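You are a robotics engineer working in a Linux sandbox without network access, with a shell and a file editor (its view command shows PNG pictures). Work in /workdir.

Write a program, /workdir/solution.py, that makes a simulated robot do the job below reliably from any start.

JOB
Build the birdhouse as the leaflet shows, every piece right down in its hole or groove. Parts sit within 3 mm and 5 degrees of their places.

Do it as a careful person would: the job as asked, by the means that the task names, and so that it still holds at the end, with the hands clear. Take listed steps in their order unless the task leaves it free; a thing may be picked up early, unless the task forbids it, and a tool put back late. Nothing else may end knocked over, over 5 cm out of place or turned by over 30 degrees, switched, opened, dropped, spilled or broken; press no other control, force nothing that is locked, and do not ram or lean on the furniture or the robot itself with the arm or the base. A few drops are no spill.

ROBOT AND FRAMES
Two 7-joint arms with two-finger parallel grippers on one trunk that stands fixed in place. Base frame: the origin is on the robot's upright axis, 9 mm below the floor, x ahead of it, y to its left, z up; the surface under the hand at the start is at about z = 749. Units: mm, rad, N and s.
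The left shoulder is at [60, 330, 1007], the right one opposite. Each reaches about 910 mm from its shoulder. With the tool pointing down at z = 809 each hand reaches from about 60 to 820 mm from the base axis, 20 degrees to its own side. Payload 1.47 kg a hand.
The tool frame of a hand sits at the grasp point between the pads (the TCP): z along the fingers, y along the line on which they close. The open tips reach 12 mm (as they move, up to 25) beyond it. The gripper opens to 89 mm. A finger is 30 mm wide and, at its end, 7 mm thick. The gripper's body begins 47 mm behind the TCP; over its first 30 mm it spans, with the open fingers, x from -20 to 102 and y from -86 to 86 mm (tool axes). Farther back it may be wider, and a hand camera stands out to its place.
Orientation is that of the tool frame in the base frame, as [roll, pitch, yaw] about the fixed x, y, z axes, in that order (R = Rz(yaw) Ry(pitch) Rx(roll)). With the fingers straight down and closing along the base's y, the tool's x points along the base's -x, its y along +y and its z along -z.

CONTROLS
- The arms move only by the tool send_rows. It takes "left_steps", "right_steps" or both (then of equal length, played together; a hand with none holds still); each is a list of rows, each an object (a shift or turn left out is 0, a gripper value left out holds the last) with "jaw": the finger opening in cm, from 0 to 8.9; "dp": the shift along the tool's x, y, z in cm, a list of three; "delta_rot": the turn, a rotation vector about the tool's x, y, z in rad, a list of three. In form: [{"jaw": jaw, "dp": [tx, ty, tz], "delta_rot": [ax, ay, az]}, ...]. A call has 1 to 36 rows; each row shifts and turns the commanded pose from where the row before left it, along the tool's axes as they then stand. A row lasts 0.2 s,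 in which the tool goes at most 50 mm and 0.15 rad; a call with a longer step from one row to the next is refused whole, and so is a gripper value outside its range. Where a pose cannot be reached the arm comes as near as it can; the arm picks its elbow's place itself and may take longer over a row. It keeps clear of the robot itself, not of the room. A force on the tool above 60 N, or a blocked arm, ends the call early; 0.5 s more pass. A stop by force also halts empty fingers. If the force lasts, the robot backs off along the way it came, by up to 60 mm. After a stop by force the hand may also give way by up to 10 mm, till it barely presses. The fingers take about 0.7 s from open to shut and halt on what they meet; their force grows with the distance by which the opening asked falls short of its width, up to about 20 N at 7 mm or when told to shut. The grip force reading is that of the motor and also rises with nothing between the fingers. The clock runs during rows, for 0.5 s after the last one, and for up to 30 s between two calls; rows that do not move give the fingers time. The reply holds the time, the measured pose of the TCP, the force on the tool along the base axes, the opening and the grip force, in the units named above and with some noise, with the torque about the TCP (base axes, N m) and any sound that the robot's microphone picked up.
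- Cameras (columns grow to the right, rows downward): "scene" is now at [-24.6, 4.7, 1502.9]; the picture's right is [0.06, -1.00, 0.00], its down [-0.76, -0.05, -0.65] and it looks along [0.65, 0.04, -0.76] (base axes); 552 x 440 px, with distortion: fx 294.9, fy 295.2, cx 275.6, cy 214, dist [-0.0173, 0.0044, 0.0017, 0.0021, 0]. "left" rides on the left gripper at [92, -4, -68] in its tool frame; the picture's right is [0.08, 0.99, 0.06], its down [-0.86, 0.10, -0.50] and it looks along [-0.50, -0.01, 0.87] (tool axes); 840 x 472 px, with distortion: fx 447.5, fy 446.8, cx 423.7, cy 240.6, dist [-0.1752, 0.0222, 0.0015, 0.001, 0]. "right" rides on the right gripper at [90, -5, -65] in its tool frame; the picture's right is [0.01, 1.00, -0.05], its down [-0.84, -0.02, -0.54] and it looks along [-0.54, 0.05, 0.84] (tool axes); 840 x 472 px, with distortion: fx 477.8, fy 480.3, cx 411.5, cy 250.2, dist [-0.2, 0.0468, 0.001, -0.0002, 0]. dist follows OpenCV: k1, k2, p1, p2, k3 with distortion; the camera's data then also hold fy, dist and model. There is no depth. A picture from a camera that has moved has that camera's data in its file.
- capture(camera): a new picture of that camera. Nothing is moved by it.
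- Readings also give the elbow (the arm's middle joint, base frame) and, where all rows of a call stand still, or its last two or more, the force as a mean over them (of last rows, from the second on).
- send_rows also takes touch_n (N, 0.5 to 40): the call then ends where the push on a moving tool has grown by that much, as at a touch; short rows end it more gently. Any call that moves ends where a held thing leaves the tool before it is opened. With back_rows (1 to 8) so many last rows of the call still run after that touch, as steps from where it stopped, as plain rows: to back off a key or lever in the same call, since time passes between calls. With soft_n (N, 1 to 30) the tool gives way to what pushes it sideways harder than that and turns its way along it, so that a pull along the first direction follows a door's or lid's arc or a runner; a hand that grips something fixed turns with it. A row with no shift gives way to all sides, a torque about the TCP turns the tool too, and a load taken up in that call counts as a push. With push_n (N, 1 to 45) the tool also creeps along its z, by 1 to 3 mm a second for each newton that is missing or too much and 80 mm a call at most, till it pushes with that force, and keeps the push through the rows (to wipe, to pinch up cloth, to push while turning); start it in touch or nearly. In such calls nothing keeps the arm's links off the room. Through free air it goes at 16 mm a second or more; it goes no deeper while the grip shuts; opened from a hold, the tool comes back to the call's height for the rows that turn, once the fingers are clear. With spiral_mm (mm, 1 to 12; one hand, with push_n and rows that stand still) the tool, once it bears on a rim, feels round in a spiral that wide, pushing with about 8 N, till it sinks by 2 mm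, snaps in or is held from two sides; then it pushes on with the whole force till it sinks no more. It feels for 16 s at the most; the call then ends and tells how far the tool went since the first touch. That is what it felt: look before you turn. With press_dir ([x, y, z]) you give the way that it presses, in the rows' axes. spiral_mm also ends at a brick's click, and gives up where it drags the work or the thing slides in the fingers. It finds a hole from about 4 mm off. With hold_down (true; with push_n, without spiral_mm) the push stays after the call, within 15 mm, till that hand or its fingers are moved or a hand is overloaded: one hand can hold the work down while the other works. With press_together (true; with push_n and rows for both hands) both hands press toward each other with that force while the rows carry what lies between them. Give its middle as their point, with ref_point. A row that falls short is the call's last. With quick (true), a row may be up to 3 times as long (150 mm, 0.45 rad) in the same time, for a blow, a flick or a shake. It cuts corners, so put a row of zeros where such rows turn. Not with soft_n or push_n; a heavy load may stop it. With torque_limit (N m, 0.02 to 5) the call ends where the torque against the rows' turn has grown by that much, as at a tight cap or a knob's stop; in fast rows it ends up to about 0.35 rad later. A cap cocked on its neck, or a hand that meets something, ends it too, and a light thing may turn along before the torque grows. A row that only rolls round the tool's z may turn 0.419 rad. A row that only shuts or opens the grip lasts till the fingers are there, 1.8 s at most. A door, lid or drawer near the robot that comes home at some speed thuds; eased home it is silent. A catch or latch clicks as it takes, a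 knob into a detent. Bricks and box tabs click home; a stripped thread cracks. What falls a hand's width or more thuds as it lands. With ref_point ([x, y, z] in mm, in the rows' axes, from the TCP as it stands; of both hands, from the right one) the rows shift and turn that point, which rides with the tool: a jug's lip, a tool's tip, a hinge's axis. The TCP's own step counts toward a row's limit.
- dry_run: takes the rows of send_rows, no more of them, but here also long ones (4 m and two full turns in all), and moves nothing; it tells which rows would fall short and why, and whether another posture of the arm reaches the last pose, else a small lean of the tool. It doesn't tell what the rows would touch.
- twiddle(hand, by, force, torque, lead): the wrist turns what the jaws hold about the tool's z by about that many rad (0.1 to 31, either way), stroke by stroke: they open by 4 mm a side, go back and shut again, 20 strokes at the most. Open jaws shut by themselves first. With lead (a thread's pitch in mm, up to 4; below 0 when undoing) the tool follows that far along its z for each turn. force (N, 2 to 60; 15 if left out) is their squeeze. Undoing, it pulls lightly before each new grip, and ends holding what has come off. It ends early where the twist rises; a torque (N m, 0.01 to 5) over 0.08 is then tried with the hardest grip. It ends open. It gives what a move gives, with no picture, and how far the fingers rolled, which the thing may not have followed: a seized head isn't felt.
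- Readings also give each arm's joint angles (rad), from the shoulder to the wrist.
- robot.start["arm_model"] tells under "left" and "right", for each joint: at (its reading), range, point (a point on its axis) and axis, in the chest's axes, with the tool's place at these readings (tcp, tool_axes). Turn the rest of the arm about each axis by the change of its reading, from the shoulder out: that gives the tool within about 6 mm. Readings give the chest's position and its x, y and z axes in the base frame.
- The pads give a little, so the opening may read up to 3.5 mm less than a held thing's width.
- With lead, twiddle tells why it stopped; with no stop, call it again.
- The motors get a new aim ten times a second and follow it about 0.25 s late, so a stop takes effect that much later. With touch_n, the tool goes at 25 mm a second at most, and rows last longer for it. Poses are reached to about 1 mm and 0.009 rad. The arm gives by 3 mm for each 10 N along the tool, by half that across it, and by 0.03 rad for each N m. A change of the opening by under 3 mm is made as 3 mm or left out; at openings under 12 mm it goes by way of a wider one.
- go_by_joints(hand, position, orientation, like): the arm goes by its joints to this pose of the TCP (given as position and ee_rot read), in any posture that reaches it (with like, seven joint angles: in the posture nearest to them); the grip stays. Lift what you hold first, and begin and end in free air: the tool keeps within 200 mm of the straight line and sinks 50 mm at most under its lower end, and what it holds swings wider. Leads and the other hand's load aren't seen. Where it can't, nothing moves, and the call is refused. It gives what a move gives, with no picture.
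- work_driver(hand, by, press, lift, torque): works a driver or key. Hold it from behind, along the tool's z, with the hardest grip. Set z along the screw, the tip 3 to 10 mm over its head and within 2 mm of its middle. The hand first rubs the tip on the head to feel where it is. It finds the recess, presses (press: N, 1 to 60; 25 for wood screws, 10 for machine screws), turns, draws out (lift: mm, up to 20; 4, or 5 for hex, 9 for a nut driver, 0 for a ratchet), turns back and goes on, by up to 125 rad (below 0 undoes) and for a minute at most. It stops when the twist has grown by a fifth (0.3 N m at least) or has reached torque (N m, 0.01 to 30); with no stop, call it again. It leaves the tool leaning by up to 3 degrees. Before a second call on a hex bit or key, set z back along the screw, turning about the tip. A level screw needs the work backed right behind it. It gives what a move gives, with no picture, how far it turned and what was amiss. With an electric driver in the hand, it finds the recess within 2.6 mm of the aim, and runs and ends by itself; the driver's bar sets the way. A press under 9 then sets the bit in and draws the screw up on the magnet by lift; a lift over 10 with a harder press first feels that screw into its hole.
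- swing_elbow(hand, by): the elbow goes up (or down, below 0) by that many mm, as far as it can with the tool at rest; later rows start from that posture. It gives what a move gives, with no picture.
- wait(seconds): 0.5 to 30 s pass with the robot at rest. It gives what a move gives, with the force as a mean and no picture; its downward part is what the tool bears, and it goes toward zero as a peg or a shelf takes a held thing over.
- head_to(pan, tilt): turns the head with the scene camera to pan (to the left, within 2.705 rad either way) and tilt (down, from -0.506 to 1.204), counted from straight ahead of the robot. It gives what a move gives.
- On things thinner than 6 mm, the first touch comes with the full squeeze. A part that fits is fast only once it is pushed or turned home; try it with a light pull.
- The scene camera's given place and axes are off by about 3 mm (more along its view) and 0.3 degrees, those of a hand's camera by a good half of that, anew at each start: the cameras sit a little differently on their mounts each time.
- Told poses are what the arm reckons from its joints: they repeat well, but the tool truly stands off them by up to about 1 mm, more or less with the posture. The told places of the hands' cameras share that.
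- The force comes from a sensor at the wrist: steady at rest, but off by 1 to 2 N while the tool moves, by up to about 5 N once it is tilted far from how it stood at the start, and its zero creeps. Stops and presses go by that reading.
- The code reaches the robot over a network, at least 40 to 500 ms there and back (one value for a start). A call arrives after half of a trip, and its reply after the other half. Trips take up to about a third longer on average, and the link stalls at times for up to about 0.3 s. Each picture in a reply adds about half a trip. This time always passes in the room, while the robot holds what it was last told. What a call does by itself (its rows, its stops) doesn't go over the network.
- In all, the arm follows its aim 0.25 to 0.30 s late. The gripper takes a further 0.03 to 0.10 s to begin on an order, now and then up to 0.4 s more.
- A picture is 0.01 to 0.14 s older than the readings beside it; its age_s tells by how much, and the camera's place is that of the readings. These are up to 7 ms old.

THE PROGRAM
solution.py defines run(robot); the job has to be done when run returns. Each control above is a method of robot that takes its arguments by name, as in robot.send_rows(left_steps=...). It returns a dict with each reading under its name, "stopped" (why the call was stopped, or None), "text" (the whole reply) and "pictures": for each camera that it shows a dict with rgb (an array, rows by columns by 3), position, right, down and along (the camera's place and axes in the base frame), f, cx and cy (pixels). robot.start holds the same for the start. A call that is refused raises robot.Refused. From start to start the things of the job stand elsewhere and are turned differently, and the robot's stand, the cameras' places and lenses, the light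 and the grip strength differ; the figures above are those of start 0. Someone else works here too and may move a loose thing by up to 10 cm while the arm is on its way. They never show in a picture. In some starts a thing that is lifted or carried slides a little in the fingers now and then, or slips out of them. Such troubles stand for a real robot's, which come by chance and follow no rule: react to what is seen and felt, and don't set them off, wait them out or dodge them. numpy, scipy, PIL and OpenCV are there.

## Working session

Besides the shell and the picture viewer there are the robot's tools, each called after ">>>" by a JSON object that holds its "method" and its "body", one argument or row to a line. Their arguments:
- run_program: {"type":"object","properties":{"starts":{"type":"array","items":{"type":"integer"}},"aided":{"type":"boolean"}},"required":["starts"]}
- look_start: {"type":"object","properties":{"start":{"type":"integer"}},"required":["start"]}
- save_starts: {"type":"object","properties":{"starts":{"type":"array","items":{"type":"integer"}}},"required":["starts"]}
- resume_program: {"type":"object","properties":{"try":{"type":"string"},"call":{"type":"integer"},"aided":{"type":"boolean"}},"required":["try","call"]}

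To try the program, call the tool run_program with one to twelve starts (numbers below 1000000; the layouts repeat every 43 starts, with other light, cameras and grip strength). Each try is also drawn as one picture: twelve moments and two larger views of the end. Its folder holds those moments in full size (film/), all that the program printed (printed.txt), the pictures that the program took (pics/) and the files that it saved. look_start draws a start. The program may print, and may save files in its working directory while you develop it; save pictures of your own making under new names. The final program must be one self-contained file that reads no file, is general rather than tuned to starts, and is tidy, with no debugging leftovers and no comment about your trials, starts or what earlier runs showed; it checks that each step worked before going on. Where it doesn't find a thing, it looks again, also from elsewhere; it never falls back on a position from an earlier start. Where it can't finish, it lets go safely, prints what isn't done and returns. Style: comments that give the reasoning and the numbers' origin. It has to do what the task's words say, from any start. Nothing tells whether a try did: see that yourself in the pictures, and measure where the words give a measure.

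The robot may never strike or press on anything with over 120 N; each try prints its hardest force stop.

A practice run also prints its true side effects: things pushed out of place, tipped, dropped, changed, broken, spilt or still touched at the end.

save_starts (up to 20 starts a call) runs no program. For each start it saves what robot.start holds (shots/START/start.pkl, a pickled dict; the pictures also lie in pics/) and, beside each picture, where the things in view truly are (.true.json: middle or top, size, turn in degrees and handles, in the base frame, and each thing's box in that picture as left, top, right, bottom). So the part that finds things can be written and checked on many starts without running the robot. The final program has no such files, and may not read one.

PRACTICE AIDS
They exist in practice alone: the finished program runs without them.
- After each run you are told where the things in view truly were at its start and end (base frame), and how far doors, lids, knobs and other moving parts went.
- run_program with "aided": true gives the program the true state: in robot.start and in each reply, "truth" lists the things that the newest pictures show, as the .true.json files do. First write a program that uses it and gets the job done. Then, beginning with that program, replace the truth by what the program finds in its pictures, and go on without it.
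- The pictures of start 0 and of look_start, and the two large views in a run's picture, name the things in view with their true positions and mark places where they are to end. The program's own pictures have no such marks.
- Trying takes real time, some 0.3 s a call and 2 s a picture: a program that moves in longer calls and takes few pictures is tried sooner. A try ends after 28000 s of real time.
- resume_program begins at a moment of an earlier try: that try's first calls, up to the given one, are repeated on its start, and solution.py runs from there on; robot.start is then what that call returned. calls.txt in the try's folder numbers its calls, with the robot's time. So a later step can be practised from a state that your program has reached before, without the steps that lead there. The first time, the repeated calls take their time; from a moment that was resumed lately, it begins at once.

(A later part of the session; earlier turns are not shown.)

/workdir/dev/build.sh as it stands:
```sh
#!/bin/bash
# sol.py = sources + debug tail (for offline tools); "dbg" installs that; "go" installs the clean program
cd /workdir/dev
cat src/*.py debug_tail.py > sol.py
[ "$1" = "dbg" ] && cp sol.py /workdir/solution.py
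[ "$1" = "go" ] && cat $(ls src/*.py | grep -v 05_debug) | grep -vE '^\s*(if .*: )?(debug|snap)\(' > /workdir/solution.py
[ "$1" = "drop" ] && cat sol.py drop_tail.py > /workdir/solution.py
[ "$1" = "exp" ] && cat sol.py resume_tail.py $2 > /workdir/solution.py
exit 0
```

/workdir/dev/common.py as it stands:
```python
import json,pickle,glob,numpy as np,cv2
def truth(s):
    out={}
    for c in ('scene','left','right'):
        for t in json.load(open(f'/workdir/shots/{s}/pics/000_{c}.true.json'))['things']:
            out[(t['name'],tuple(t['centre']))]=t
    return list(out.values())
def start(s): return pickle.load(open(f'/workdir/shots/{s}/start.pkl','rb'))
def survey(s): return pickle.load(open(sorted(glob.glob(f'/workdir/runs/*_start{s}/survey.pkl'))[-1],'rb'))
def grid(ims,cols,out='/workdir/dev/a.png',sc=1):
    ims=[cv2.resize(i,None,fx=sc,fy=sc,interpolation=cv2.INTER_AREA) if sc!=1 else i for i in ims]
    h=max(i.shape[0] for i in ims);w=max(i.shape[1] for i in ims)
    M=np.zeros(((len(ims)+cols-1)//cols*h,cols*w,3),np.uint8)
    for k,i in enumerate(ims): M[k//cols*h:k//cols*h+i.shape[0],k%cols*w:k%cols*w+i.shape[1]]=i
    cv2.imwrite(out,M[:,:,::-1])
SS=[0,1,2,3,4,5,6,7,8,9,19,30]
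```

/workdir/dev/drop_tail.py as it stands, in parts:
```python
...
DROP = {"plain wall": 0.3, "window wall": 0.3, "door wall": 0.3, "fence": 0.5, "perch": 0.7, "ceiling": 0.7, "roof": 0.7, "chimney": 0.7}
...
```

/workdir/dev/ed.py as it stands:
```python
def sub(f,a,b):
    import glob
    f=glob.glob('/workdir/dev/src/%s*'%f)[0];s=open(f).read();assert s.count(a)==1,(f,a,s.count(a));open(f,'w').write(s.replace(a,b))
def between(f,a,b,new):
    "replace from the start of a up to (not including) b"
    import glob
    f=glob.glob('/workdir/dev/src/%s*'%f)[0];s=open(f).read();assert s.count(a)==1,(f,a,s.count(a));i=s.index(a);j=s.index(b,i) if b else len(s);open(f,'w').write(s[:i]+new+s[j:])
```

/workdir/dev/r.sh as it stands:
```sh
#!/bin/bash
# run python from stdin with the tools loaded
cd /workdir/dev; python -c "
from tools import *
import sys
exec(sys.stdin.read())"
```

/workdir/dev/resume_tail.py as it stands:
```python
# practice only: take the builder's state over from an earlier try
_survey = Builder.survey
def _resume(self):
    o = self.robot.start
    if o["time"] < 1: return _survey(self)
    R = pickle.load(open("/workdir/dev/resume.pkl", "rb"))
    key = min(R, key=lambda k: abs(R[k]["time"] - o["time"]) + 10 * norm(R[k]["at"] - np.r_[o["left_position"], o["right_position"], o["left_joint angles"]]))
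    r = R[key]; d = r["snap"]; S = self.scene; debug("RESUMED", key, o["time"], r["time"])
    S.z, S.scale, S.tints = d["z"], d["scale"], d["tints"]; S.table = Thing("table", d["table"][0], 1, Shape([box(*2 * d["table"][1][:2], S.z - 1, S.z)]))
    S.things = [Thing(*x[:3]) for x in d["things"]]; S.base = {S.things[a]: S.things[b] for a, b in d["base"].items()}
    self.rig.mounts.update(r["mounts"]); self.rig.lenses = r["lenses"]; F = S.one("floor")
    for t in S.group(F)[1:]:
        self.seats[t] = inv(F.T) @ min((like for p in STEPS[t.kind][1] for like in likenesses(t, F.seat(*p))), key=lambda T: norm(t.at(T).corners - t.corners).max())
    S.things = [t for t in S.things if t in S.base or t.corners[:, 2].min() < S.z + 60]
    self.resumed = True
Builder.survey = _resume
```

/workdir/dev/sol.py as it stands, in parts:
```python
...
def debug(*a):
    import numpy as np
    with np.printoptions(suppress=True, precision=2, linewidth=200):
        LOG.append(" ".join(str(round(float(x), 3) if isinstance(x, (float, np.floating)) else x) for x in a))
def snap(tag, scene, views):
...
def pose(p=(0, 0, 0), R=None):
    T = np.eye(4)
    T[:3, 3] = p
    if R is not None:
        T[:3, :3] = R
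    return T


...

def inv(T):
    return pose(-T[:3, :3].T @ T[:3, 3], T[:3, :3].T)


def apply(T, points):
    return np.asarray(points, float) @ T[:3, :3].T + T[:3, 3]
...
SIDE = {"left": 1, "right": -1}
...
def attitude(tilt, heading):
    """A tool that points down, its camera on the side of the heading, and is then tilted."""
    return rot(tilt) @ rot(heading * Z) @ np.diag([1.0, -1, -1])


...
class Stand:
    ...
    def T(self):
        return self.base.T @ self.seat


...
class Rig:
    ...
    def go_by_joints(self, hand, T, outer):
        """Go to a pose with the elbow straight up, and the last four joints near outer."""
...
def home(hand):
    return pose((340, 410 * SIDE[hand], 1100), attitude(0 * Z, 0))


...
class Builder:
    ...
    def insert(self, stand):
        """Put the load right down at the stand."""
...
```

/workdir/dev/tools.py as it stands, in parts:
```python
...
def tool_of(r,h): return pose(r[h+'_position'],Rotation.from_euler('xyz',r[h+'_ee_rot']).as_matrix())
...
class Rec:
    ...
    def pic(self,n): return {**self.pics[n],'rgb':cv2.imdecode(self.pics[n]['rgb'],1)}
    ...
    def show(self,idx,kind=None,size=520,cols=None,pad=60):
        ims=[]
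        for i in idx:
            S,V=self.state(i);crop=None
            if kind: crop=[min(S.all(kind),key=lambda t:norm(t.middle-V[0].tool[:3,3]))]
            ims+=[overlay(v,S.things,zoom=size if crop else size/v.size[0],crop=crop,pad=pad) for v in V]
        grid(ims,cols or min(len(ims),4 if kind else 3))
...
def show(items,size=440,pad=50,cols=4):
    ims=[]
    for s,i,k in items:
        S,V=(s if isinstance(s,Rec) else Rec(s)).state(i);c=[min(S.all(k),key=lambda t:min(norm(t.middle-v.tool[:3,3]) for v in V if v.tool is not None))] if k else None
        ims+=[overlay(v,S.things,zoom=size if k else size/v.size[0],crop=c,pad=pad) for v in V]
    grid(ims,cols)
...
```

```bash
cd /workdir/runs; cat > /workdir/dev/lg.sh <<'EOF'
#!/bin/bash
# lg.sh run_start [from-regex] [count]
f=/workdir/runs/$1/log.txt
grep -nE "^[a-z]|plan|STROKE|TOUCHED|TROUBLE|MISSED|FELT|travel off|dry|REFUSED|TRUTH|refound|plumb|SKIP|DROP|FIND|GAVE|stopped$4" $f | sed -E 's/np.float64\(([0-9]+)[.0-9]*\)/\1/; s/([0-9]{2,})\.[0-9]* */\1 /g; s/ +/ /g' | cut -c1-150 | awk -v p="${2:-.}" -v n=${3:-60} '$0~p{s=1} s&&c++<n'
EOF
chmod +x /workdir/dev/lg.sh; /workdir/dev/lg.sh 039_start156 DROP 70
```

```text
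149: DROP door wall 1 18
150: TROUBLE the door wall slipped out of the fingers
151: FIND door wall [764 247 932 ]
159: refound leaflet 0.59 [919 6.29 865 ]
162: refound door wall 0.132 [685 222 791 ] 0.0 free 0.847 [727 232 761 ] 1.576 #69
163: STROKE left 14 50 slide [727 232 761 ] [623 168 761 ]
165: FIND door wall [623 168 761 ]
166: TRUTH MOVED wall block [-39 -23 0.]
173: refound wall rack 0.761 [698 157 747 ]
178: refound door wall 0.0 [623 168 761 ] 1.576 free 0.835 [659 191 761 ] 1.567 #77
179: STROKE left 16 50 slide [659 191 761 ] [635 311 761 ]
181: FIND door wall [635 311 761 ]
182: TRUTH MOVED wall block [ 0. 21 0.]
186: travel off right [-3.9 -0.8 0.7] [0. 0. 0.] [ 340 -410 1100 ] [-0.536, -0.649, 0.168, 2.222, 0.103, 1.564, -0.396] #78
191: refound wall rack 0.66 [697 178 748 ]
196: refound door wall 0.121 [619 258 782 ] 3.074 free 0.844 [638 262 761 ] 1.568 #85
197: STROKE left 15 50 slide [638 262 761 ] [582 166 761 ]
199: FIND door wall [582 166 761 ]
200: TRUTH MOVED wall block [ 5. -15 0.]
204: refound roof 0.591 [468 254 777 ]
212: refound door wall 0.097 [588 197 779 ] 1.569 free 0.774 [596 201 752 ] 1.852 #94
213: STROKE left 9 50 slide [596 201 752 ] [596 137 752 ]
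215: FIND door wall [596 137 752 ]
216: TRUTH MOVED wall block [12 -9. 0.]
227: refound door wall 0.784 [600 166 750 ] 1.793 free 0.783 [600 166 750 ] 1.793 #103
228: STROKE left 5 50 slide [600 166 750 ] [608 134 750 ]
230: FIND door wall [608 134 750 ]
231: TRUTH MOVED wall block [ 5. -3. 0.]
241: refound door wall 0.736 [599 159 739 ] 1.566 free 0.735 [599 159 739 ] 1.566 #112
242: STROKE left 5 50 slide [599 159 739 ] [615 127 739 ]
244: FIND door wall [615 127 739 ]
255: refound door wall 0.776 [615 128 739 ] 1.574 free 0.775 [615 128 739 ] 1.574 #120
256: STROKE left 11 20 tip [615 128 739 ] [668 147 781 ]
260: TRUTH MOVED wall block [4. 2. 0.]
261: plumb 0.521 [0.11 0.04 0. ] [ 3.93 7.17 -0.07]
262: plumb 0.515 [-1.04 -0.38 0.01] [ 4.96 5.13 -0.06]
263: FIND door wall [668 147 781 ]
273: refound door wall 0.766 [624 132 739 ] 1.565 free 0.765 [624 132 739 ] 1.565 #130
274: STROKE left 11 20 tip [624 132 739 ] [673 149 781 ]
278: TRUTH MOVED wall block [5. 1. 0.]
279: plumb 0.599 [0.14 0.05 0. ] [ 3.52 8.8 -0.11]
280: plumb 0.543 [-1.09 -0.39 0.01] [ 3.43 9.27 -0.17]
281: FIND door wall [673 149 781 ] #131
290: refound door wall 0.802 [629 133 739 ] 1.568 free 0.802 [629 133 739 ] 1.568 #140
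291: STROKE left 11 20 tip [629 133 739 ] [678 151 781 ]
295: TRUTH MOVED wall block [4. 2. 0.]
296: plumb 0.515 [-0.27 -0.09 0. ] [ 2.76 7.32 -0.05]
297: plumb 0.508 [-1.38 -0.49 0.02] [ 4.17 5.04 -0.03]
298: FIND door wall [678 151 781 ]
309: refound door wall 0.762 [633 133 739 ] 1.566 free 0.762 [633 133 739 ] 1.566 #150
310: STROKE left 11 20 tip [633 133 739 ] [682 151 781 ]
315: TRUTH MOVED wall block [5. 2. 0.]
316: plumb 0.606 [0.54 0.19 0. ] [ 3.77 9.2 -0.09]
317: plumb 0.508 [-0.86 -0.3 0.01] [ 6.16 4.09 -0.03]
318: FIND door wall [682 151 781 ]
328: refound door wall 0.775 [639 134 739 ] 1.565 free 0.774 [639 134 739 ] 1.565 #160
329: STROKE left 11 20 tip [639 134 739 ] [688 152 781 ]
333: TRUTH MOVED wall block [5. 1. 0.]
334: plumb 0.539 [0.05 0.02 0. ] [ 3.04 8.35 -0.09]
335: plumb 0.517 [-0.62 -0.22 0. ] [ 4.66 3.94 -0.11]
336: FIND door wall [688 152 781 ]
346: refound door wall 0.787 [644 135 739 ] 1.568 free 0.786 [644 135 739 ] 1.569 #170
347: STROKE left 11 20 tip [644 135 739 ] [693 152 781 ]
352: TRUTH MOVED wall block [9. 4. 0.]
353: plumb 0.498 [-2.37 -0.78 0.07] [ 5.18 5.34 -0.02]
354: plumb 0.491 [-2.44 -0.8 0.07] [ 6.05 2.72 -0.01]
355: FIND door wall [693 152 781 ]
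365: refound door wall 0.806 [653 136 739 ] 1.568 free 0.806 [653 136 739 ] 1.568 #180
366: STROKE left 11 20 tip [653 136 739 ] [703 153 781 ]
371: TRUTH MOVED wall block [7. 2. 0.]
```

```bash
cd /workdir/runs; /workdir/dev/lg.sh 039_start156 '^371' 200 | grep -vE "FIND|TRUTH|refound door|travel off" | head -75 | cut -c1-120; grep -E "^   (flush|end)" 039_start156/log.txt | head -6
```

```text
372: plumb 0.559 [2.42 0.77 0.07] [ 5.7 8.28 -0.09]
373: plumb 0.47 [-0.52 -0.16 0. ] [ 7.91 5.27 -0.02]
385: STROKE left 11 20 tip [661 137 739 ] [711 153 781 ]
390: plumb 0.584 [-1.14 -0.35 0.02] [ 6.98 7.49 -0.05]
391: plumb 0.549 [-1.65 -0.5 0.03] [ 3.66 -1.94 0.04]
404: STROKE left 11 20 tip [672 138 739 ] [724 154 781 ]
409: plumb 0.489 [2.07 0.62 0.05] [ 6.86 6.02 -0.03]
410: plumb 0.5 [-0.16 -0.05 0. ] [ 7.5 6.58 -0.05]
422: STROKE left 11 20 tip [681 140 739 ] [731 155 781 ]
428: plumb 0.511 [2.09 0.61 0.05] [ 7.04 6.89 -0.08]
429: plumb 0.473 [-0.06 -0.02 0. ] [ 7.67 6.93 -0.04]
441: STROKE left 11 20 tip [689 142 739 ] [740 156 781 ]
447: plumb 0.395 [1.75 0.5 0.04] [ 7.5 -1.09 -0.01]
448: plumb 0.386 [0.04 0.01 0. ] [ 9.68 1.08 -0.02]
455: refound wall rack 0.708 [799 180 747 ]
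461: plan 2.477 ('left', 5, 0.3) to floor [604 -91 757 ] play 14 t 2485 
477:perch (0, -62)
478: plan 0.975 ('right', 25, 0.3) to floor [ 604 -122 744 ] play 14 t 2556 
483: DROP perch 16 17
485: TROUBLE the perch slipped out of the fingers
494: refound perch 0.571 [ 648 -196 762 ] 3.126 free 0.583 [ 648 -196 762 ] 3.125 #246
495: STROKE right 5 0 slide [ 648 -196 762 ] [ 616 -212 762 ]
505: refound perch 0.592 [ 616 -211 762 ] 3.123 free 0.589 [ 616 -211 762 ] 3.123 #255
506: STROKE right 4 0 slide [ 616 -211 762 ] [ 616 -235 762 ]
512: refound post rack 0.322 [ 704 -337 747 ]
517: refound perch 0.571 [ 620 -225 762 ] 3.115 free 0.567 [ 620 -225 762 ] 3.115 #264
518: STROKE right 3 0 slide [ 620 -225 762 ] [ 604 -209 762 ]
526: refound post rack 0.397 [ 702 -341 748 ]
528: refound wall rack 0.35 [780 182 749 ]
532: refound perch 0.569 [ 620 -224 762 ] 3.135 free 0.567 [ 620 -224 762 ] 3.133 #273
533: STROKE right 3 0 slide [ 620 -224 762 ] [ 604 -208 762 ]
541: refound post rack 0.308 [ 703 -336 743 ]
543: refound wall rack 0.334 [781 183 749 ]
547: refound perch 0.569 [ 623 -226 762 ] 3.134 free 0.567 [ 623 -226 762 ] 3.135 #282
548: STROKE right 3 0 slide [ 623 -226 762 ] [ 607 -210 762 ]
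556: refound post rack 0.319 [ 702 -336 743 ]
558: refound wall rack 0.325 [781 182 749 ]
562: refound perch 0.552 [ 607 -210 762 ] 3.132 free 0.546 [ 607 -210 762 ] 3.132 #291
563: STROKE right 3 0 slide [ 607 -210 762 ] [ 623 -226 762 ]
570: refound post rack 0.328 [ 703 -339 747 ]
572: refound wall rack 0.317 [779 183 748 ]
576: refound perch 0.581 [ 621 -226 762 ] 3.132 free 0.583 [ 621 -225 762 ] 3.135 #300
577: STROKE right 4 0 slide [ 621 -226 762 ] [ 621 -202 762 ]
583: refound post rack 0.355 [ 702 -342 747 ]
585: refound wall rack 0.357 [777 194 748 ]
589: refound perch 0.593 [ 620 -201 763 ] 3.123 free 0.597 [ 620 -201 762 ] 3.128 #309
590: STROKE right 4 0 slide [ 620 -201 763 ] [ 620 -225 763 ]
596: refound post rack 0.344 [ 702 -342 747 ]
598: refound wall rack 0.355 [779 183 748 ]
601: refound leaflet 0.53 [949 -51 860 ]
603: refound perch 0.561 [ 619 -225 763 ] 3.127 free 0.567 [ 619 -225 763 ] 3.131 #318
604: STROKE right 4 0 slide [ 619 -225 763 ] [ 619 -249 763 ]
610: refound post rack 0.34 [ 702 -342 747 ]
612: refound wall rack 0.306 [786 158 747 ]
616: refound perch 0.55 [ 619 -249 763 ] 3.137 free 0.55 [ 619 -249 763 ] 3.142 #327
617: STROKE right 6 0 slide [ 619 -249 763 ] [ 619 -209 763 ]
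622: refound floor 0.347 [598 -67 745 ]
624: refound post rack 0.33 [ 703 -339 746 ]
626: refound wall rack 0.312 [779 183 748 ]
628: refound ceiling 0.418 [ 511 -299 749 ]
631: refound perch 0.583 [ 619 -210 762 ] 3.142 free 0.574 [ 619 -210 762 ] 3.142 #336
632: STROKE right 4 0 slide [ 619 -210 762 ] [ 619 -234 762 ]
637: refound floor 0.363 [599 -67 745 ]
639: refound post rack 0.351 [ 702 -342 747 ]
641: refound wall rack 0.321 [778 181 748 ]
645: refound perch 0.557 [ 619 -234 762 ] 3.142 free 0.557 [ 619 -234 762 ] 3.142 #345
646: STROKE right 4 0 slide [ 619 -234 762 ] [ 619 -210 762 ]
650: refound roof 0.414 [469 234 776 ]
652: refound floor 0.344 [598 -67 745 ]
654: refound post rack 0.358 [ 703 -342 747 ]
656: refound wall rack 0.341 [779 184 747 ]
658: refound ceiling 0.0 [ 510 -282 747 ]
661: refound perch 0.562 [ 619 -232 763 ] 3.142 free 0.547 [ 619 -232 763 ] 3.142 #354
662: STROKE right 4 0 slide [ 619 -232 763 ] [ 619 -208 763 ]
667: refound floor 0.359 [598 -67 746 ]
   flush [-2.4  0.5  2.8] [-0.87 -0.6  -0.23]
   end [-0.1  0.1 -0.1] [-0.31  0.51 -0.99]
   flush [-2.5  0.2  3.2] [-2.22 -0.58 -0.13]
   end [0.  0.1 0.1] [-0.54 -0.22 -0.59]
   flush [-2.1 -0.5  2.1] [-1.52 -0.93 -0.33]
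   end [ 0.   0.1 -0.1] [-0.09 -0.64 -0.89]
```

```bash
cd /workdir/dev; python3 - <<'EOF'
import sys; sys.path.insert(0,'/workdir/dev')
from ed import *
sub('10','''def inv(T):
    return pose(-T[:3, :3].T @ T[:3, 3], T[:3, :3].T)


''','')
sub('10','import numpy as np\n','import numpy as np\nfrom numpy.linalg import inv\n')
EOF
./build.sh; cat tools.py | head -70
```

```text
import os
os.environ['OMP_NUM_THREADS']='1';os.environ['OPENBLAS_NUM_THREADS']='1'
from common import *
from sol import *
import sol,time
np.set_printoptions(suppress=True,precision=2,linewidth=200)
KIND={'pink door wall':'door wall','red chimney':'chimney','yellow perch':'perch','birdhouse floor':'floor','post block':'post rack','picket fence':'fence','green plain wall':'plain wall','cream window wall':'window wall','blue roof':'roof','wall block':'wall rack','pine ceiling board':'ceiling','grooved corner post':'post'}
def tool_of(r,h): return pose(r[h+'_position'],Rotation.from_euler('xyz',r[h+'_ee_rot']).as_matrix())
def load_views(s):
    V=[];D=survey(s)
    for d in D:
        r=d['read'];hands=[Thing('hand',tool_of(r,h),shape=hand_shape(round(r[h+'_opening']))) for h in('left','right')]
        v=View(d['pic'],d['cam'],np.eye(4),tool_of(r,d['cam']) if d['cam']!='scene' else None,hands);v.tag=d['tag'];V.append(v)
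    return V
def true_things(s):
    T={(t['name'],tuple(t['centre'])):t for t in truth(s%43)}
    try: T.update({(t['name'],tuple(t['centre'])):t for d in survey(s) for t in d['truth']})
    except IndexError: pass
    out=[]
    T=[t for t in T.values() if t["name"] in KIND]
    num=sum(np.dot(t['size'][:2],(SHAPES[KIND[t['name']]].high-SHAPES[KIND[t['name']]].low)[:2]) for t in T if 'block' not in t['name']);den=sum(((SHAPES[KIND[t['name']]].high-SHAPES[KIND[t['name']]].low)[:2]**2).sum() for t in T if 'block' not in t['name'])
    sc=num/den
    for t in T:
        th=Thing(KIND[t['name']],level(*t['centre'][:2],t['foot_top_z'][0],np.radians(t['yaw'])),sc);th.lying=t['tilt']>20;th.centre=np.array(t['centre'])
        if not any(o.kind==th.kind and norm(o.middle-th.middle)<5 for o in out): out.append(th)
    ks=[t.kind for t in out];z=min(t.T[2,3] for t in out)
    if 'post rack' not in ks:
        a=np.mean([t.middle for t in out if t.kind=='post'],0);b=np.mean([t.middle for t in out if t.kind=='fence'],0);c=b+(a-b)*40/85
        out.append(Thing('post rack',level(c[0],c[1],z,azimuth(a-b)-np.pi/2),sc))
    if 'wall rack' not in ks:
        W=[t for t in out if t.kind in WALLS];c=np.mean([t.middle for t in W],0)
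        out.append(Thing('wall rack',level(c[0],c[1],z,azimuth(W[0].T[:3,0])),sc))
    return out
def overlay(v,things,others=(),zoom=1,crop=None,pad=25):
    im=np.clip(v.rgb,0,255).astype(np.uint8)
    E=measure_edges(things,[v],list(things)+list(others),3,3)
    x0=y0=0
    if crop is not None:
        P=np.vstack([v.project(t.corners)[0] for t in crop]);x0,y0=np.clip(P.min(0)-pad,0,v.size-20).astype(int);x1,y1=np.clip(P.max(0)+pad,20,v.size).astype(int);im=im[y0:y1,x0:x1]
        if zoom>10: zoom=min(zoom/im.shape[0],zoom/im.shape[1])
    im=cv2.resize(im,None,fx=zoom,fy=zoom,interpolation=cv2.INTER_CUBIC if zoom>1 else cv2.INTER_AREA)
    for e in E:
        for p,s in zip(e.pixels,e.support()):
            q=((p-(x0,y0)+.5)*zoom-.5).round().astype(int)
            if 0<=q[0]<im.shape[1]-1 and 0<=q[1]<im.shape[0]-1: im[q[1]:q[1]+2,q[0]:q[0]+2]=(0,255,255) if s>.4 else (255,0,255)
    return im
def true_scene(s):
    S=Scene();TT=true_things(s);S.scale=TT[0].scale;S.z=min(t.T[2,3] for t in TT);S.table=Thing('table',level(700,0,0),1,Shape([box(800,1600,0,S.z)]))
    for kind in('floor','post rack','wall rack','roof','ceiling','perch','chimney'):
        c=[t for t in TT if t.kind==kind]
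        if not c: continue
        g=carried(S.kit(kind),c[0].T)
        if getattr(c[0],"lying",0):
            r=S.rests(g[0])[1];g[0].T=level(*c[0].centre[:2],0,azimuth(c[0].T[:3,0]))@r
        S.things+=g
        for t in g[1:]:
            S.base[t]=g[0]
            if kind=='wall rack':
                q=min(TT,key=lambda q:norm(q.middle-t.middle));t.kind=q.kind if q.kind in WALLS and norm(q.middle-t.middle)<8 else None
        if kind=='wall rack':
            left=list(WALLS)
            for t in g[1:]:
                if t.kind: left.remove(t.kind)
            for t in g[1:]: t.kind=t.kind or left.pop();t.shape=SHAPES[t.kind]
    for k in('perch','chimney'):
        if S.one(k).T[2,3]>S.z+6 and tilt_of(S.one(k).T)<.2: S.base[S.one(k)]=S.one('post rack')
    for t in truth(s):
        if 'leaflet' in t['name']: S.things.append(Thing('leaflet',level(*t['centre'][:2],S.z,np.radians(t['yaw'])),t['size'][0]/420));break
    return S
class Rec:
```

```bash
cd /workdir/dev; sed -n 70,105p tools.py | cut -c1-220; ./r.sh <<'EOF'
r=Rec(156,'039')
ims=[]
for n in (260,261,278,279,352,371,408,446,447):
    c=[c for c in r.calls if c[0]=='capture' and c[3]<=n][-1]
    p=r.pic(list(c[2]['pictures'].values())[0]);im=cv2.resize(p['rgb'],None,fx=.6,fy=.6,interpolation=cv2.INTER_AREA);cv2.putText(im,str(n),(5,20),0,.7,(255,0,0),2);ims.append(im)
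cv2.imwrite('a.png',np.vstack([np.hstack(ims[i:i+3]) for i in (0,3,6)])[...,::-1])
print([l for l in r.log if l.startswith('   end')])
EOF
```

```text
class Rec:
    def __init__(self,s,run=None):
        self.dir=sorted(glob.glob(f'/workdir/runs/{run or "*"}_start{s}/rec.pkl'))[-1][:-8];self.__dict__.update(pickle.load(open(self.dir+'/rec.pkl','rb')));self.log=open(self.dir+'/log.txt').read().split('\n')
    def pic(self,n): return {**self.pics[n],'rgb':cv2.imdecode(self.pics[n]['rgb'],1)}
    def state(self,i,first=False):
        d=self.snaps[i]
        def un(x): return Thing(*x[:3],None if x[3] is None else FOREARM if x[3][0]=='forearm' else (hand_shape if x[3][0]=='hand' else bulk_shape)(x[3][1]))
        S=Scene();S.z,S.scale,S.tints=d['z'],d['scale'],d['tints'];S.table=Thing('table',d['table'][0],1,Shape([box(*2*d['table'][1][:2],S.z-1,S.z)]))
        S.things=[un(x) for x in d['things']];S.base={S.things[a]:S.things[b] for a,b in d['base'].items()};V=[]
        for n,c,T,tool,h,T0 in d['views']:
            v=View(self.pic(n),c,np.eye(4),tool,[un(x) for x in h]);v.T=T0 if first else T;V.append(v)
        return S,V
    def show(self,idx,kind=None,size=520,cols=None,pad=60):
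        ims=[]
        for i in idx:
            S,V=self.state(i);crop=None
            if kind: crop=[min(S.all(kind),key=lambda t:norm(t.middle-V[0].tool[:3,3]))]
            ims+=[overlay(v,S.things,zoom=size if crop else size/v.size[0],crop=crop,pad=pad) for v in V]
        grid(ims,cols or min(len(ims),4 if kind else 3))
class Fake:
    "kinematic stand-in that shows the nearest survey picture; for catching coding errors only"
    class Refused(Exception): pass
    def __init__(self,s):
        self.start=start(s);self.T={h:tool_of(self.start,h) for h in SIDE};self.o={h:89 for h in SIDE};self.D=survey(s);self.t=0
    def read(self):
        r={'stopped':None,'text':'','time':self.t}
        for h in SIDE: r.update({h+'_position':self.T[h][:3,3],h+'_ee_rot':Rotation.from_matrix(self.T[h][:3,:3]).as_euler('xyz'),h+'_opening':self.o[h],h+'_contact_force':[0,0,0],h+'_joint angles':[0,0,.4,0,0,0,0]})
        return r
    def send_rows(self,**k):
        for h in SIDE:
            for r in k.get(h+'_steps',[]):
                assert norm(np.array(r.get('dp',[0])))<=5 and norm(np.array(r.get('delta_rot',[0])))<=.15
                self.T[h]=self.T[h]@pose(np.array(r.get('dp',[0,0,0]))*10,rot(r.get('delta_rot',[0,0,0])));self.t+=.2
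                if 'jaw' in r: self.o[h]=r['jaw']*10 or self.o[h]-OPEN_TO_TAKE
        self.t+=.8;return self.read()
    def dry_run(self,**k): return {'text':''}
['   end [-0.1  0.1 -0.1] [-0.31  0.51 -0.99]', '   end [0.  0.1 0.1] [-0.54 -0.22 -0.59]', '   end [ 0.   0.1 -0.1] [-0.09 -0.64 -0.89]', '   end [-0.5  0.   0.2] [-0.6  -0.4  -1.09]', '   end [-0.7  0.   0. ] [-0.57  0.49 -0.69]', '   end [-0.1  0.1  0.3] [-0.23 -0.31 -0.79]', '   end [-0.5 -0.1  0. ] [-0.86  0.7  -0.79]', '   end [-0.6 -0.3 -0.1] [-0.85 -0.71 -0.99]', '   end [-0.7 -0.1  0. ] [-0.41  0.7  -0.49]', '   end [-0.5 -0.4 -0.3] [-0.33  0.55 -0.79]', '   end [-0.7 -0.9  4.6] [0.27 1.12 3.41]']
```

View /workdir/dev/a.png

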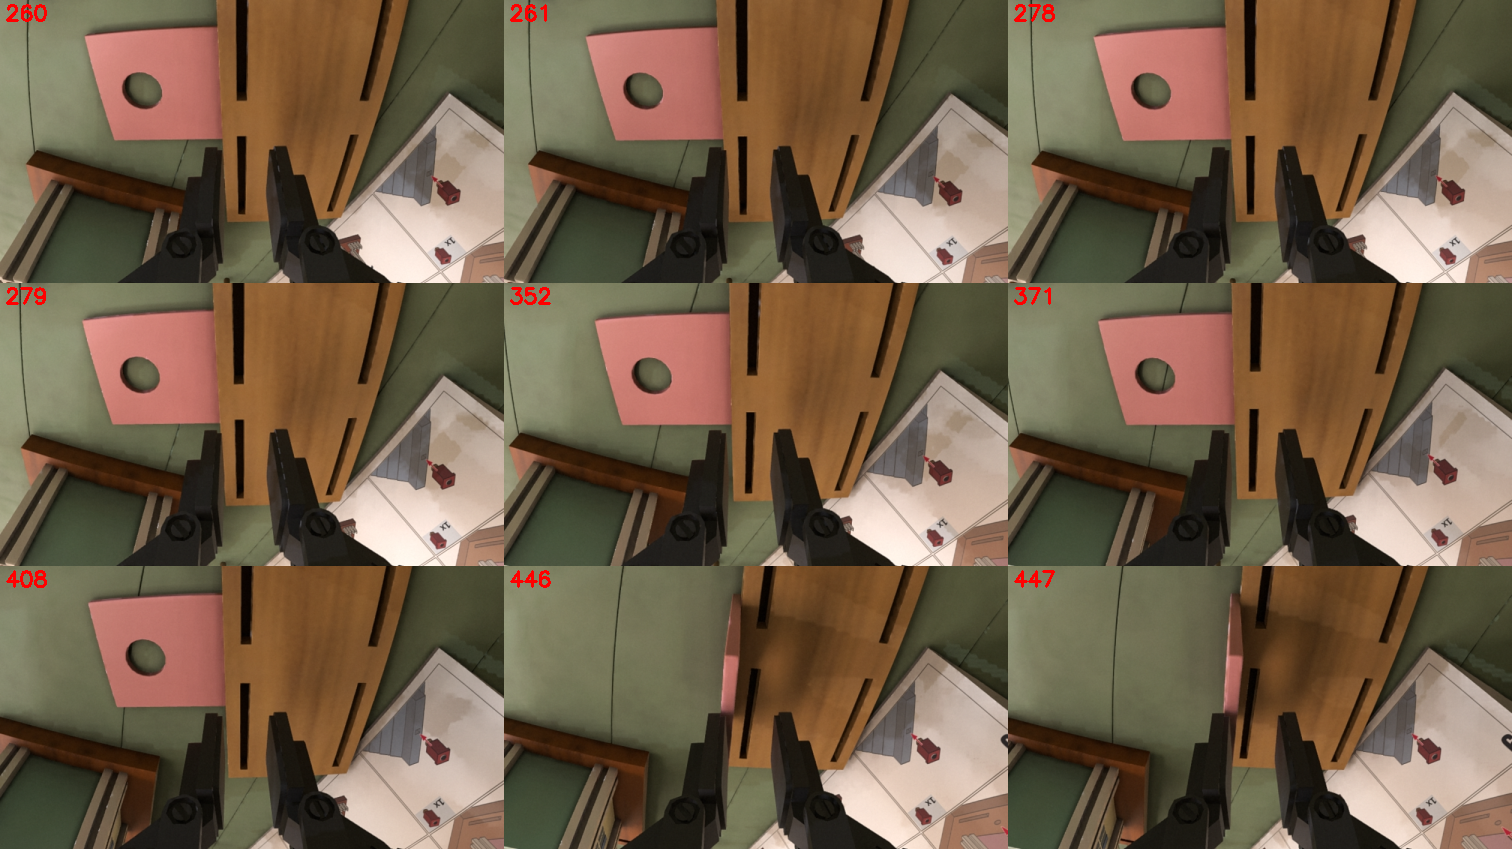

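```bash
cd /workdir/dev; grep -n "import inv" src/10_frames.py; ./lg.sh 039_start152 'DROP' 300 | grep -vE "FIND" | awk '!s[substr($0,5)]++' | head -64 | cut -c1-170
```

```text
9:from numpy.linalg import inv
167: DROP perch 13 14
169: TROUBLE the perch slipped out of the fingers
178: refound perch 0.253 [389 -15 777 ] 0.0 free 0.631 [385 -6.99 789 ] 0.059 #76
179: plan 1.101 ('left', 27, 0.3) to floor [392 -13 748 ] play 14 t 624 
195:fence (50, -87)
196: plan 3.332 ('left', 58, -0.15) to floor [353 -52 748 ] play 14 t 692 
200: DROP fence 27 33
202: TROUBLE the fence slipped out of the fingers
211: refound fence 0.0 [390 -7.28 932 ] 0.066 free 0.534 [404 12 787 ] 0.008 #93
212: plan 5.097 ('left', 7, -0.5) to floor [353 -52 748 ] play 14 t 781 
228:fence (-50, -87)
229: plan 3.273 ('left', 7, 0.5) to floor [384 40 748 ] play 14 t 862 
237: DROP fence 5 13
250: refound fence 0.587 [618 286 744 ] 1.567 free 0.584 [618 286 744 ] 1.565 #110
251: plan 14 ('left', 58, -1.57) to table [556 435 742 ] play 14 t 957 
263: plan 5.83 ('left', 58, 1.05) to floor [385 40 748 ] play 14 t 1030 
280:ceiling (0, 26)
281: plan 0.243 ('right', 29, 0) to floor [473 -41 858 ] play 14 t 1090 
286: DROP ceiling 5 14
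288: TROUBLE the ceiling slipped out of the fingers
291:dry left hand would fall short: row 6, 7, 8, 9, 10, 11, 12, 13, 14, 15 (row 6: joint 6, 7 at its end (1 is at the shoulder); short by 29 mm and 0.
293:dry left hand would fall short: row 6, 7, 8, 9, 10, 11, 12, 13, 14 (row 6: joint 6, 7 at its end (1 is at the shoulder); short by 39 mm and 0.105 
295:dry left hand would fall short: row 6, 7, 8, 9, 10, 11, 12, 13, 14 (row 6: joint 6, 7 at its end (1 is at the shoulder); short by 37 mm and 0.105 
297:dry left hand would fall short: row 5, 6, 7, 8, 9, 10, 11, 12, 13, 14 (row 5: joint 6, 7 at its end (1 is at the shoulder); short by 11 mm and 0.0
308: refound ceiling 0.687 [ 417 -274 756 ] 0.0 free 0.685 [ 417 -274 756 ] 0.002 #131
309: plan 0.218 ('right', 29, 0) to floor [473 -42 859 ] play 14 t 1203 
310:dry left hand would fall short: row 9, 10, 11, 12, 13, 14, 15, 16, 17, 18, 19 (row 9: joint 6, 7 at its end (1 is at the shoulder); short by 10 mm
312:dry left hand would fall short: row 9, 10, 11, 12, 13, 14, 15, 16, 17, 18, 19, 20, 21 (row 9: joint 6, 7 at its end (1 is at the shoulder); short 
318: stopped stopped in row 4 (right hand): the held thing left the tool; the commanded pose is now the measured one
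322:dry left hand would fall short: row 6, 7, 8, 9, 10, 11, 12, 13, 14, 15 (row 6: joint 6, 7 at its end (1 is at the shoulder); short by 36 mm and 0.
324:dry left hand would fall short: row 20, 21, 22, 23, 24, 25, 26, 27, 28, 29, 30, 31 (row 20: joint 7 at its end (1 is at the shoulder); short by 6.
326:dry left hand would fall short: row 19, 20, 21, 22, 23, 24, 25, 26, 27, 28, 29, 30, 31, 32 (row 19: joint 7 at its end (1 is at the shoulder); sho
328:dry left hand would fall short: row 19, 20, 21, 22, 23, 24, 25, 26, 27, 28, 29, 30, 31 (row 19: joint 7 at its end (1 is at the shoulder); short b
330:dry left hand would fall short: row 18, 19, 20, 21, 22, 23, 24, 25, 26, 27, 28, 29, 30, 31 (row 18: joint 7 at its end (1 is at the shoulder); sho
332:dry left hand would fall short: row 20, 21, 22, 23, 24, 25, 26, 27, 28, 29, 30 (row 20: joint 6, 7 at its end (1 is at the shoulder); short by 10 
334:dry left hand would fall short: row 22, 23, 24, 25, 26, 27, 28, 29, 30, 31, 32 (row 22: joint 7 at its end (1 is at the shoulder); short by 5.0 mm
336:dry left hand would fall short: row 21, 22, 23, 24, 25, 26, 27, 28, 29, 30, 31, 32 (row 21: joint 7 at its end (1 is at the shoulder); short by 4.
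338:dry left hand would fall short: row 19, 20, 21, 22, 23, 24, 25, 26, 27, 28, 29, 30, 31, 32 (row 19: joint 6, 7 at its end (1 is at the shoulder); 
340:dry left hand would fall short: row 10, 11, 12, 13, 14, 15, 16, 17 (row 10: joint 7 at its end (1 is at the shoulder); short by 5.0 mm and 0.157 r
342:dry left hand would fall short: row 22, 23, 24, 25, 26, 27, 28, 29, 30, 31, 32, 33 (row 22: joint 6, 7 at its end (1 is at the shoulder); short by
351: refound ceiling 0.68 [ 416 -274 756 ] 0.0 free 0.744 [ 416 -274 733 ] 3.141 #141
352: plan 0.223 ('right', 29, 0) to floor [473 -42 859 ] play 14 t 1289 
353:dry left hand would fall short: row 9, 10, 11, 12, 13, 14, 15, 16, 17, 18, 19 (row 9: joint 6, 7 at its end (1 is at the shoulder); short by 11 mm
373:roof (0, 26)
374: plan 0.038 ('left', 21, 0) to floor [473 -41 867 ] play 14 t 1344 
379: DROP roof 7 14
381: TROUBLE the roof slipped out of the fingers
383: travel off left [144 301 46 ] [ 0. -0. 0.27] [ 340 410 1100 ] [0.836, 0.719, -0.843, 0.948, -2.627, -1.656, 3.06]
385: TROUBLE the left arm didn't get where it was sent
387: travel off left [142 300 43 ] [ 0. -0. 0.27] [ 340 410 1100 ] [0.84, 0.716, -0.846, 0.946, -2.627, -1.662, 3.058]
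391: travel off left [141 299 41 ] [-0. -0. 0.26] [ 340 410 1100 ] [0.84, 0.71, -0.848, 0.948, -2.628, -1.665, 3.056]
395: travel off left [140 298 39 ] [0. 0.01 0.26] [ 340 410 1100 ] [0.853, 0.695, -0.853, 0.967, -2.637, -1.653, 3.056]
399: travel off left [139 297 35 ] [0. 0.01 0.26] [ 340 410 1100 ] [0.85, 0.693, -0.857, 0.958, -2.637, -1.663, 3.056]
403: travel off left [138 296 34 ] [0. 0.01 0.27] [ 340 410 1100 ] [0.855, 0.686, -0.859, 0.967, -2.641, -1.663, 3.054]
407: travel off left [137 296 33 ] [0. 0.01 0.26] [ 340 410 1100 ] [0.857, 0.682, -0.859, 0.969, -2.642, -1.663, 3.054]
411: travel off left [136 295 31 ] [0. 0.02 0.27] [ 340 410 1100 ] [0.869, 0.668, -0.866, 0.986, -2.651, -1.653, 3.054]
415: travel off left [135 294 27 ] [0. 0.02 0.27] [ 340 410 1100 ] [0.88, 0.658, -0.871, 0.995, -2.658, -1.648, 3.054]
419: travel off left [134 293 23 ] [0. 0.02 0.27] [ 340 410 1100 ] [0.876, 0.654, -0.873, 0.984, -2.658, -1.66, 3.054]
423: travel off left [133 292 21 ] [0. 0.02 0.27] [ 340 410 1100 ] [0.878, 0.651, -0.874, 0.986, -2.66, -1.662, 3.053]
427: travel off left [132 291 20 ] [0. 0.02 0.27] [ 340 410 1100 ] [0.881, 0.644, -0.876, 0.995, -2.663, -1.66, 3.051]
431: travel off left [131 290 18 ] [0. 0.02 0.27] [ 340 410 1100 ] [0.883, 0.641, -0.878, 0.995, -2.665, -1.663, 3.051]
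435: travel off left [130 289 16 ] [0. 0.02 0.27] [ 340 410 1100 ] [0.885, 0.635, -0.88, 0.997, -2.667, -1.667, 3.049]
439: travel off left [128 288 15 ] [0. 0.02 0.27] [ 340 410 1100 ] [0.888, 0.63, -0.883, 1.002, -2.67, -1.669, 3.049]
443: travel off left [127 286 13 ] [0. 0.03 0.27] [ 340 410 1100 ] [0.902, 0.614, -0.888, 1.021, -2.679, -1.656, 3.047]
```

```bash
cd /workdir/dev; ./lg.sh 039_start154 'DROP' 300 | grep -vE "FIND" | head -50 | cut -c1-170
```

```text
150: DROP door wall 18 27
152: TROUBLE the door wall slipped out of the fingers
162: refound door wall 0.696 [490 238 795 ] 1.566 free 0.696 [490 238 795 ] 1.566 #71
163: plan 5.683 ('left', 5, -0.65) to floor [532 93 770 ] play 14 t 602 
179:perch (0, -62)
180: plan 0.949 ('left', 27, 0.3) to floor [501 84 756 ] play 14 t 674 
196:fence (50, -87)
197: plan 2.69 ('left', 59, 0) to floor [492 29 755 ] play 14 t 719 
213:fence (-50, -87)
214: plan 3.266 ('left', 7, 0.5) to floor [462 123 756 ] play 14 t 775 
230:ceiling (0, 26)
231: plan 0.4 ('left', 29, 0) to floor [584 109 869 ] play 14 t 836 
235: DROP ceiling 12 17
236: TROUBLE the ceiling slipped out of the fingers
244: refound ceiling 0.26 [461 30 762 ] 0.0 free 0.424 [461 23 730 ] 3.018 #105
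252: refound ceiling 0.293 [463 24 763 ] 0.0 free 0.326 [451 28 718 ] 2.679 #113
260: refound ceiling 0.309 [463 26 764 ] 0.0 free 0.405 [462 25 735 ] 3.052 #121
268: refound ceiling 0.25 [460 34 763 ] 0.0 free 0.35 [451 27 718 ] 2.685 #129
269: SKIP the ceiling isn't to be seen #130
270:roof (0, 26)
271: plan 0.867 ('left', 21, 0) to floor [584 110 877 ] play 14 t 1134 
288:chimney (0, 26)
289: plan 1.114 ('right', 25, 0.3) to floor [584 109 952 ] play 14 t 1201 
293: DROP chimney 1 19
294: TROUBLE the chimney slipped out of the fingers
296: travel off left [ 3.09 -3.29 -3.78] [ 0. 0. -0.] [ 582 -241 1099 ] [0.649, 0.567, 0.157, 1.239, 0.539, 0.618, -0.803]
302: refound ceiling 0.279 [466 27 763 ]
304: refound chimney 0.61 [ 618 -390 759 ] 1.499 free 0.609 [ 618 -390 759 ] 1.5 #145
305: plan 9.557 ('right', 25, -1.57) to table [384 -10 756 ] play 14 t 1293 
313: stopped stopped in row 3 (right hand): the force on the tool passed its limit at 61 N (the readings are from after the stop); the commanded pose 
315: stopped stopped in row 5 (right hand): the force on the tool passed its limit at 65 N (the readings are from after the stop); the commanded pose 
319: MISSED
320: stopped stopped in row 3 (right hand): the force on the tool passed its limit at 68 N (the readings are from after the stop); the commanded pose 
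323: stopped stopped in row 3 (right hand): the force on the tool passed its limit at 67 N (the readings are from after the stop); the commanded pose 
328: MISSED
331: stopped stopped in row 2 (right hand): the force on the tool passed its limit at 64 N (the readings are from after the stop); the commanded pose 
336: MISSED
337: TROUBLE the chimney doesn't go in
338: plan 2.237 ('right', 25, -1.57) to table [418 -29 756 ] play None t 1390 
347: MISSED
354: MISSED
355: TROUBLE the chimney doesn't go in
356: SKIP no hand can bring the chimney to its place #160
357:GAVE UP no hand can bring the chimney to its place
```

```bash
cd /workdir/dev; cat e5.py; python3 mkres.py 039:156:120; ./r.sh <<'EOF'
r=Rec(152,'039')
prev=None;n=0
for i,c in enumerate(r.calls):
    if isinstance(c[2],dict) and 'left_joint angles' in c[2]:
        q=np.array(c[2]['left_joint angles'])
        if prev is not None and abs(q-prev).max()>.05 and (abs(q[4])>1.2 or q[5]<.3) and n<5:
            n+=1;print(i,c[0],c[3],prev,q,c[2]['left_position'],tool_of(c[2],'left')[:3,2],r.log[c[3]-1][:50])
        prev=q
EOF
```

```text
def _b(self):
    self.survey()
    rig, scene = self.rig, self.scene
    piece = [t for t in scene.all("window wall") if t not in scene.base][0]
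    hand, tools0, opening, outcome, tips = raising(Slides(scene, piece))
    ahead = unit(tools0[1][:3, 3] - tools0[0][:3, 3]); gone = 0
    rig.jaws(hand, opening)
    for n in range(7):
        tools = [shifted(T, gone * ahead) for i, T in enumerate(tools0)]; piece.T = shifted(outcome, gone * ahead)
        if n == 0: self.travel(hand, shifted(tools[0], 7 * Z))
        self.move(hand, [shifted(tools[0], 7 * Z)], 10)
        self.move(hand, [shifted(tools[0], -8 * Z)], 0.7, touch_n=LIGHT)
        self.tip_up(hand, tools, piece)
        self.move(hand, [shifted(rig.tool(hand), 8 * Z)], 1)
        snap("tip", scene, [rig.look(hand)])
        tr = CALLS[-1][2]["truth"]
        c = [x["centre"] for x in tr if "floor" in x["name"]][0]
        gone = (np.array(c) - scene.one("floor").middle) @ ahead; debug("  gone", gone, [x["centre"] for x in tr if "window" in x["name"]][0])
        self.move(hand, [shifted(T, (1.9 * max(0, 5 - i) - 0.5) * ahead) for i, T in enumerate(tools[1:])][:0:-1], 5)
        self.move(hand, [shifted(rig.tool(hand), 10 * Z - 15 * ahead)], 10)
Builder.build = _b
Builder.withdraw = lambda self: None
039:156:120 try 039_start156 call 541 541 1261.2 s send_rows 1261.2
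396 send_rows 189 [ 0.78  0.14  0.03  2.43 -0.46  0.34  0.9 ] [ 0.79  0.19  0.01  2.42 -0.52  0.29  0.95] [391.3, -13.7, 804.5] [ 0.29 -0.09 -0.95]    error [ 0.21  0.22 17.47] [ 0.03  0.22 -0.1 ]
562 send_rows 264 [-0.32 -0.1  -0.08  2.39  0.7   0.64  1.7 ] [-0.3   0.24 -0.02  2.39  1.21  0.41  1.19] [517.7, 459.0, 790.2] [ 0.43 -0.24 -0.87]    track fence 0.668 [ 0.09  0.5  -0.12] #116
565 send_rows 265 [-0.3   0.24 -0.02  2.39  1.21  0.41  1.19] [-0.3   0.32 -0.01  2.35  1.26  0.38  1.13] [520.1, 459.0, 766.9] [ 0.41 -0.23 -0.88]    track fence 0.638 [ 0.98 -0.85 -0.91] #117
568 send_rows 266 [-0.3   0.29 -0.02  2.36  1.23  0.39  1.17] [ 0.16 -0.17  1.15  2.83  1.22 -0.74 -0.33] [362.6, 49.0, 952.5] [ 0.82 -0.29 -0.5 ]    grip 58.4 58.524 [-0.6, -0.7, 0.7] off [ 0.1  -
569 go_by_joints 266 [ 0.16 -0.17  1.15  2.83  1.22 -0.74 -0.33] [ 1.08 -0.07  0.24  2.81  1.24 -0.86 -0.41] [362.8, 48.6, 952.8] [ 0.82 -0.28 -0.5 ]    grip 58.4 58.524 [-0.6, -0.7, 0.7] off [ 0.1  -
```

```bash
cd /workdir/dev; ./r.sh <<'EOF'
r=Rec(152,'039')
lines=open(r.dir+'/calls.txt').readlines()
for n in (280,309,374,385):
    k=[i for i,c in enumerate(r.calls) if c[3]<=n and c[0] in('send_rows','go_by_joints') and not isinstance(c[2],str)][-1]
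    print(n,lines[k-len(r.calls)].strip(),r.calls[k][2]['left_position'],r.calls[k][2]['left_joint angles'])
print([ (j['range']) for j in r.start['arm_model']['left']['joints']] if 'joints' in r.start['arm_model']['left'] else r.start['arm_model']['left'].keys())
print({c[2][:260] for c in r.calls if isinstance(c[2],str)})
EOF
cat > e7.py <<'EOF'
def _b(self):
    rig, hand = self.rig, "left"
    def q(): return rig.reading[hand + "_joint angles"]
    def go(name, T, outer):
        try: rig.go_by_joints(hand, T, outer); print(name, "ok", q()); return True
        except self.robot.Refused as e: print(name, str(e)[:250])
    straight = pose((600, 400 * SIDE[hand], 1300), attitude(-1.3 * Y, 0))
    if go("direct", home(hand), (2.2, 0, 1.55, 0)) and abs(q()[4]) < 1: return
    if not go("straight", straight, (2.2, 0, 0.2, 0)) or abs(q()[4]) > 1:
        go("near", straight, q()[3:]); go("straight", straight, (2.2, 0, 0.2, 0))
    go("home", home(hand), (2.2, 0, 1.55, 0))
Builder.build = _b
Builder.withdraw = lambda self: None
EOF
./build.sh exp e7.py
```

```text
280 586 1090.5 s send_rows [364.3, 47.1, 881.7] [1.054, 0.272, 0.195, 2.855, 0.923, -1.094, -0.04]
309 638 1203.7 s send_rows [340.2, 410.3, 1098.5] [-0.897, -0.141, 0.529, 1.794, -3.061, -1.464, 2.758]
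374 731 1364.9 s go_by_joints [493.9, 254.9, 1068.9] [0.387, 0.445, -0.358, 1.182, -2.99, -1.534, 3.014]
385 746 1389.4 s go_by_joints [483.8, 109.3, 1053.2] [0.84, 0.717, -0.845, 0.953, -2.627, -1.653, 3.056]
dict_keys(['at', 'range', 'point', 'axis', 'slides', 'tcp', 'tool_axes'])
set()
```

>>> {"method": "resume_program", "body": {
  "try": "039_start152",
  "call": 746,
  "aided": true
}}

```text
start 152: the program ran to its end; ended at 1392 s after 1 calls; force stops 0; side effects: house roof was dropped, not set down; picture: runs/040_start152/film.png
truly, at the start (base frame, mm): birdhouse floor middle [450.0, -34.0, 751.0], turned -109.0 degrees; grooved corner post middle [762.0, 354.0, 810.0], turned 178.0 degrees; grooved corner post middle [760.0, 289.0, 810.0], turned 89.0 degrees; grooved corner post middle [759.0, 225.0, 810.0], turned 178.0 degrees; grooved corner post middle [758.0, 160.0, 810.0], turned 89.0 degrees; pink door wall middle [705.0, -222.0, 798.0], turned 78.0 degrees; cream window wall middle [593.0, -327.0, 798.0], turned -102.0 degrees; green plain wall middle [619.0, -204.0, 798.0], turned -102.0 degrees; cream window wall middle [680.0, -345.0, 798.0], turned 78.0 degrees; picket fence middle [678.0, 347.0, 776.0], turned 89.0 degrees; picket fence middle [675.0, 171.0, 776.0], turned 89.0 degrees; yellow perch middle [720.0, -11.0, 767.0], turned -53.0 degrees; pine ceiling board middle [411.0, -323.0, 756.0], turned -175.0 degrees; blue roof middle [495.0, 255.0, 783.0], turned 79.0 degrees; red chimney middle [630.0, -108.0, 762.0], turned -161.0 degrees
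truly, at the end (base frame, mm): birdhouse floor middle [450.0, -34.0, 751.0], turned -109.0 degrees; grooved corner post middle [543.0, -9.0, 808.0], turned 161.0 degrees; grooved corner post middle [507.0, -111.0, 808.0], turned -19.0 degrees; grooved corner post middle [405.0, -76.0, 808.0], turned 71.0 degrees; grooved corner post middle [441.0, 26.0, 808.0], turned 71.0 degrees; pink door wall middle [423.0, -25.0, 810.0], turned 70.0 degrees; cream window wall middle [455.0, -93.0, 810.0], turned 161.0 degrees; green plain wall middle [526.0, -60.0, 810.0], turned -109.0 degrees; picket fence middle [353.0, -53.0, 774.0], turned 71.0 degrees; picket fence middle [385.0, 39.0, 774.0], turned -109.0 degrees; yellow perch middle [392.0, -15.0, 775.0], turned -61.0 degrees; pine ceiling board middle [476.0, -39.0, 883.0], turned -109.0 degrees; blue roof middle [487.0, 153.0, 783.0], turned 62.0 degrees; red chimney middle [630.0, -108.0, 762.0], turned -161.0 degrees; wall block middle [649.0, -274.0, 752.0], turned -102.0 degrees
direct ok [-0.176, -0.627, -0.068, 2.213, -0.038, 1.555, -0.229]
The birdhouse is built.
cpu 0 pics 0 calls 1
```

```bash
cd /workdir/dev; sed -n 354,373p ../runs/039_start152/log.txt | cut -c1-170; ./r.sh <<'EOF'
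r=Rec(152,'039')
i=[k for k,d in enumerate(r.snaps) if d['tag']=='check' and k>141][0]
print(i);r.show([i-1,i],'ceiling',size=600,cols=2,pad=40)
EOF
```

```text
   vantage refused 0
dry left hand would fall short: row 9, 10, 11, 12, 13, 14, 15, 16, 17, 18, 19, 20, 21 (row 9: joint 6, 7 at its end (1 is at the shoulder); short by 7.0 mm and 0.052 rad;
   vantage refused 0
   unwound [-0.19 -0.75  0.87  1.98 -2.73 -1.15  0.25] [-0.2  -0.76  0.87  1.98 -2.71 -1.16  0.23]
   track ceiling 0.786 [-0.41 -0.19 -0.36] #142
   track ceiling 0.78 [ 0.07 -0.41 -0.18] #143
   grip 29.0 29.262 [-0.4, -0.6, 0.9] off [0.05 0.52 0.37]
   base 0.703 [ 0.37  0.52 -0.29]
   in fingers 0.561 0.732 SLID
   measure slid [-0.44  0.11 -6.32] [0.5  0.03 0.12] err [-0.71 -0.1  17.28] [0.41 0.12 0.02] #144
   base 0.741 [ 0.05  0.23 -0.22]
   in fingers 0.746 0.736 
   measure slid [-0.19  0.44 -6.49] [0.43 0.08 0.11] err [-0.21  0.04 11.74] [ 0.39 -0.4  -0.05] #145
   error [-0.21  0.04 11.74] [ 0.39 -0.4  -0.05]
   down [0.15 0.2  0.54] [-0.2, -0.8, 3.1] False
   base 0.74 [ 0.24 -0.47  0.05]
   in fingers 0.664 0.658 
   measure slid [-0.16  0.37 -6.16] [0.41 0.02 0.16] err [-0.02  0.54  0.82] [ 0.17 -0.14  0.05] #146
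   check 0.648 0.636 [-0.06 -0.    0.92] [ 0.3 -0.2  0.1] #147
roof (0, 26)
147
```

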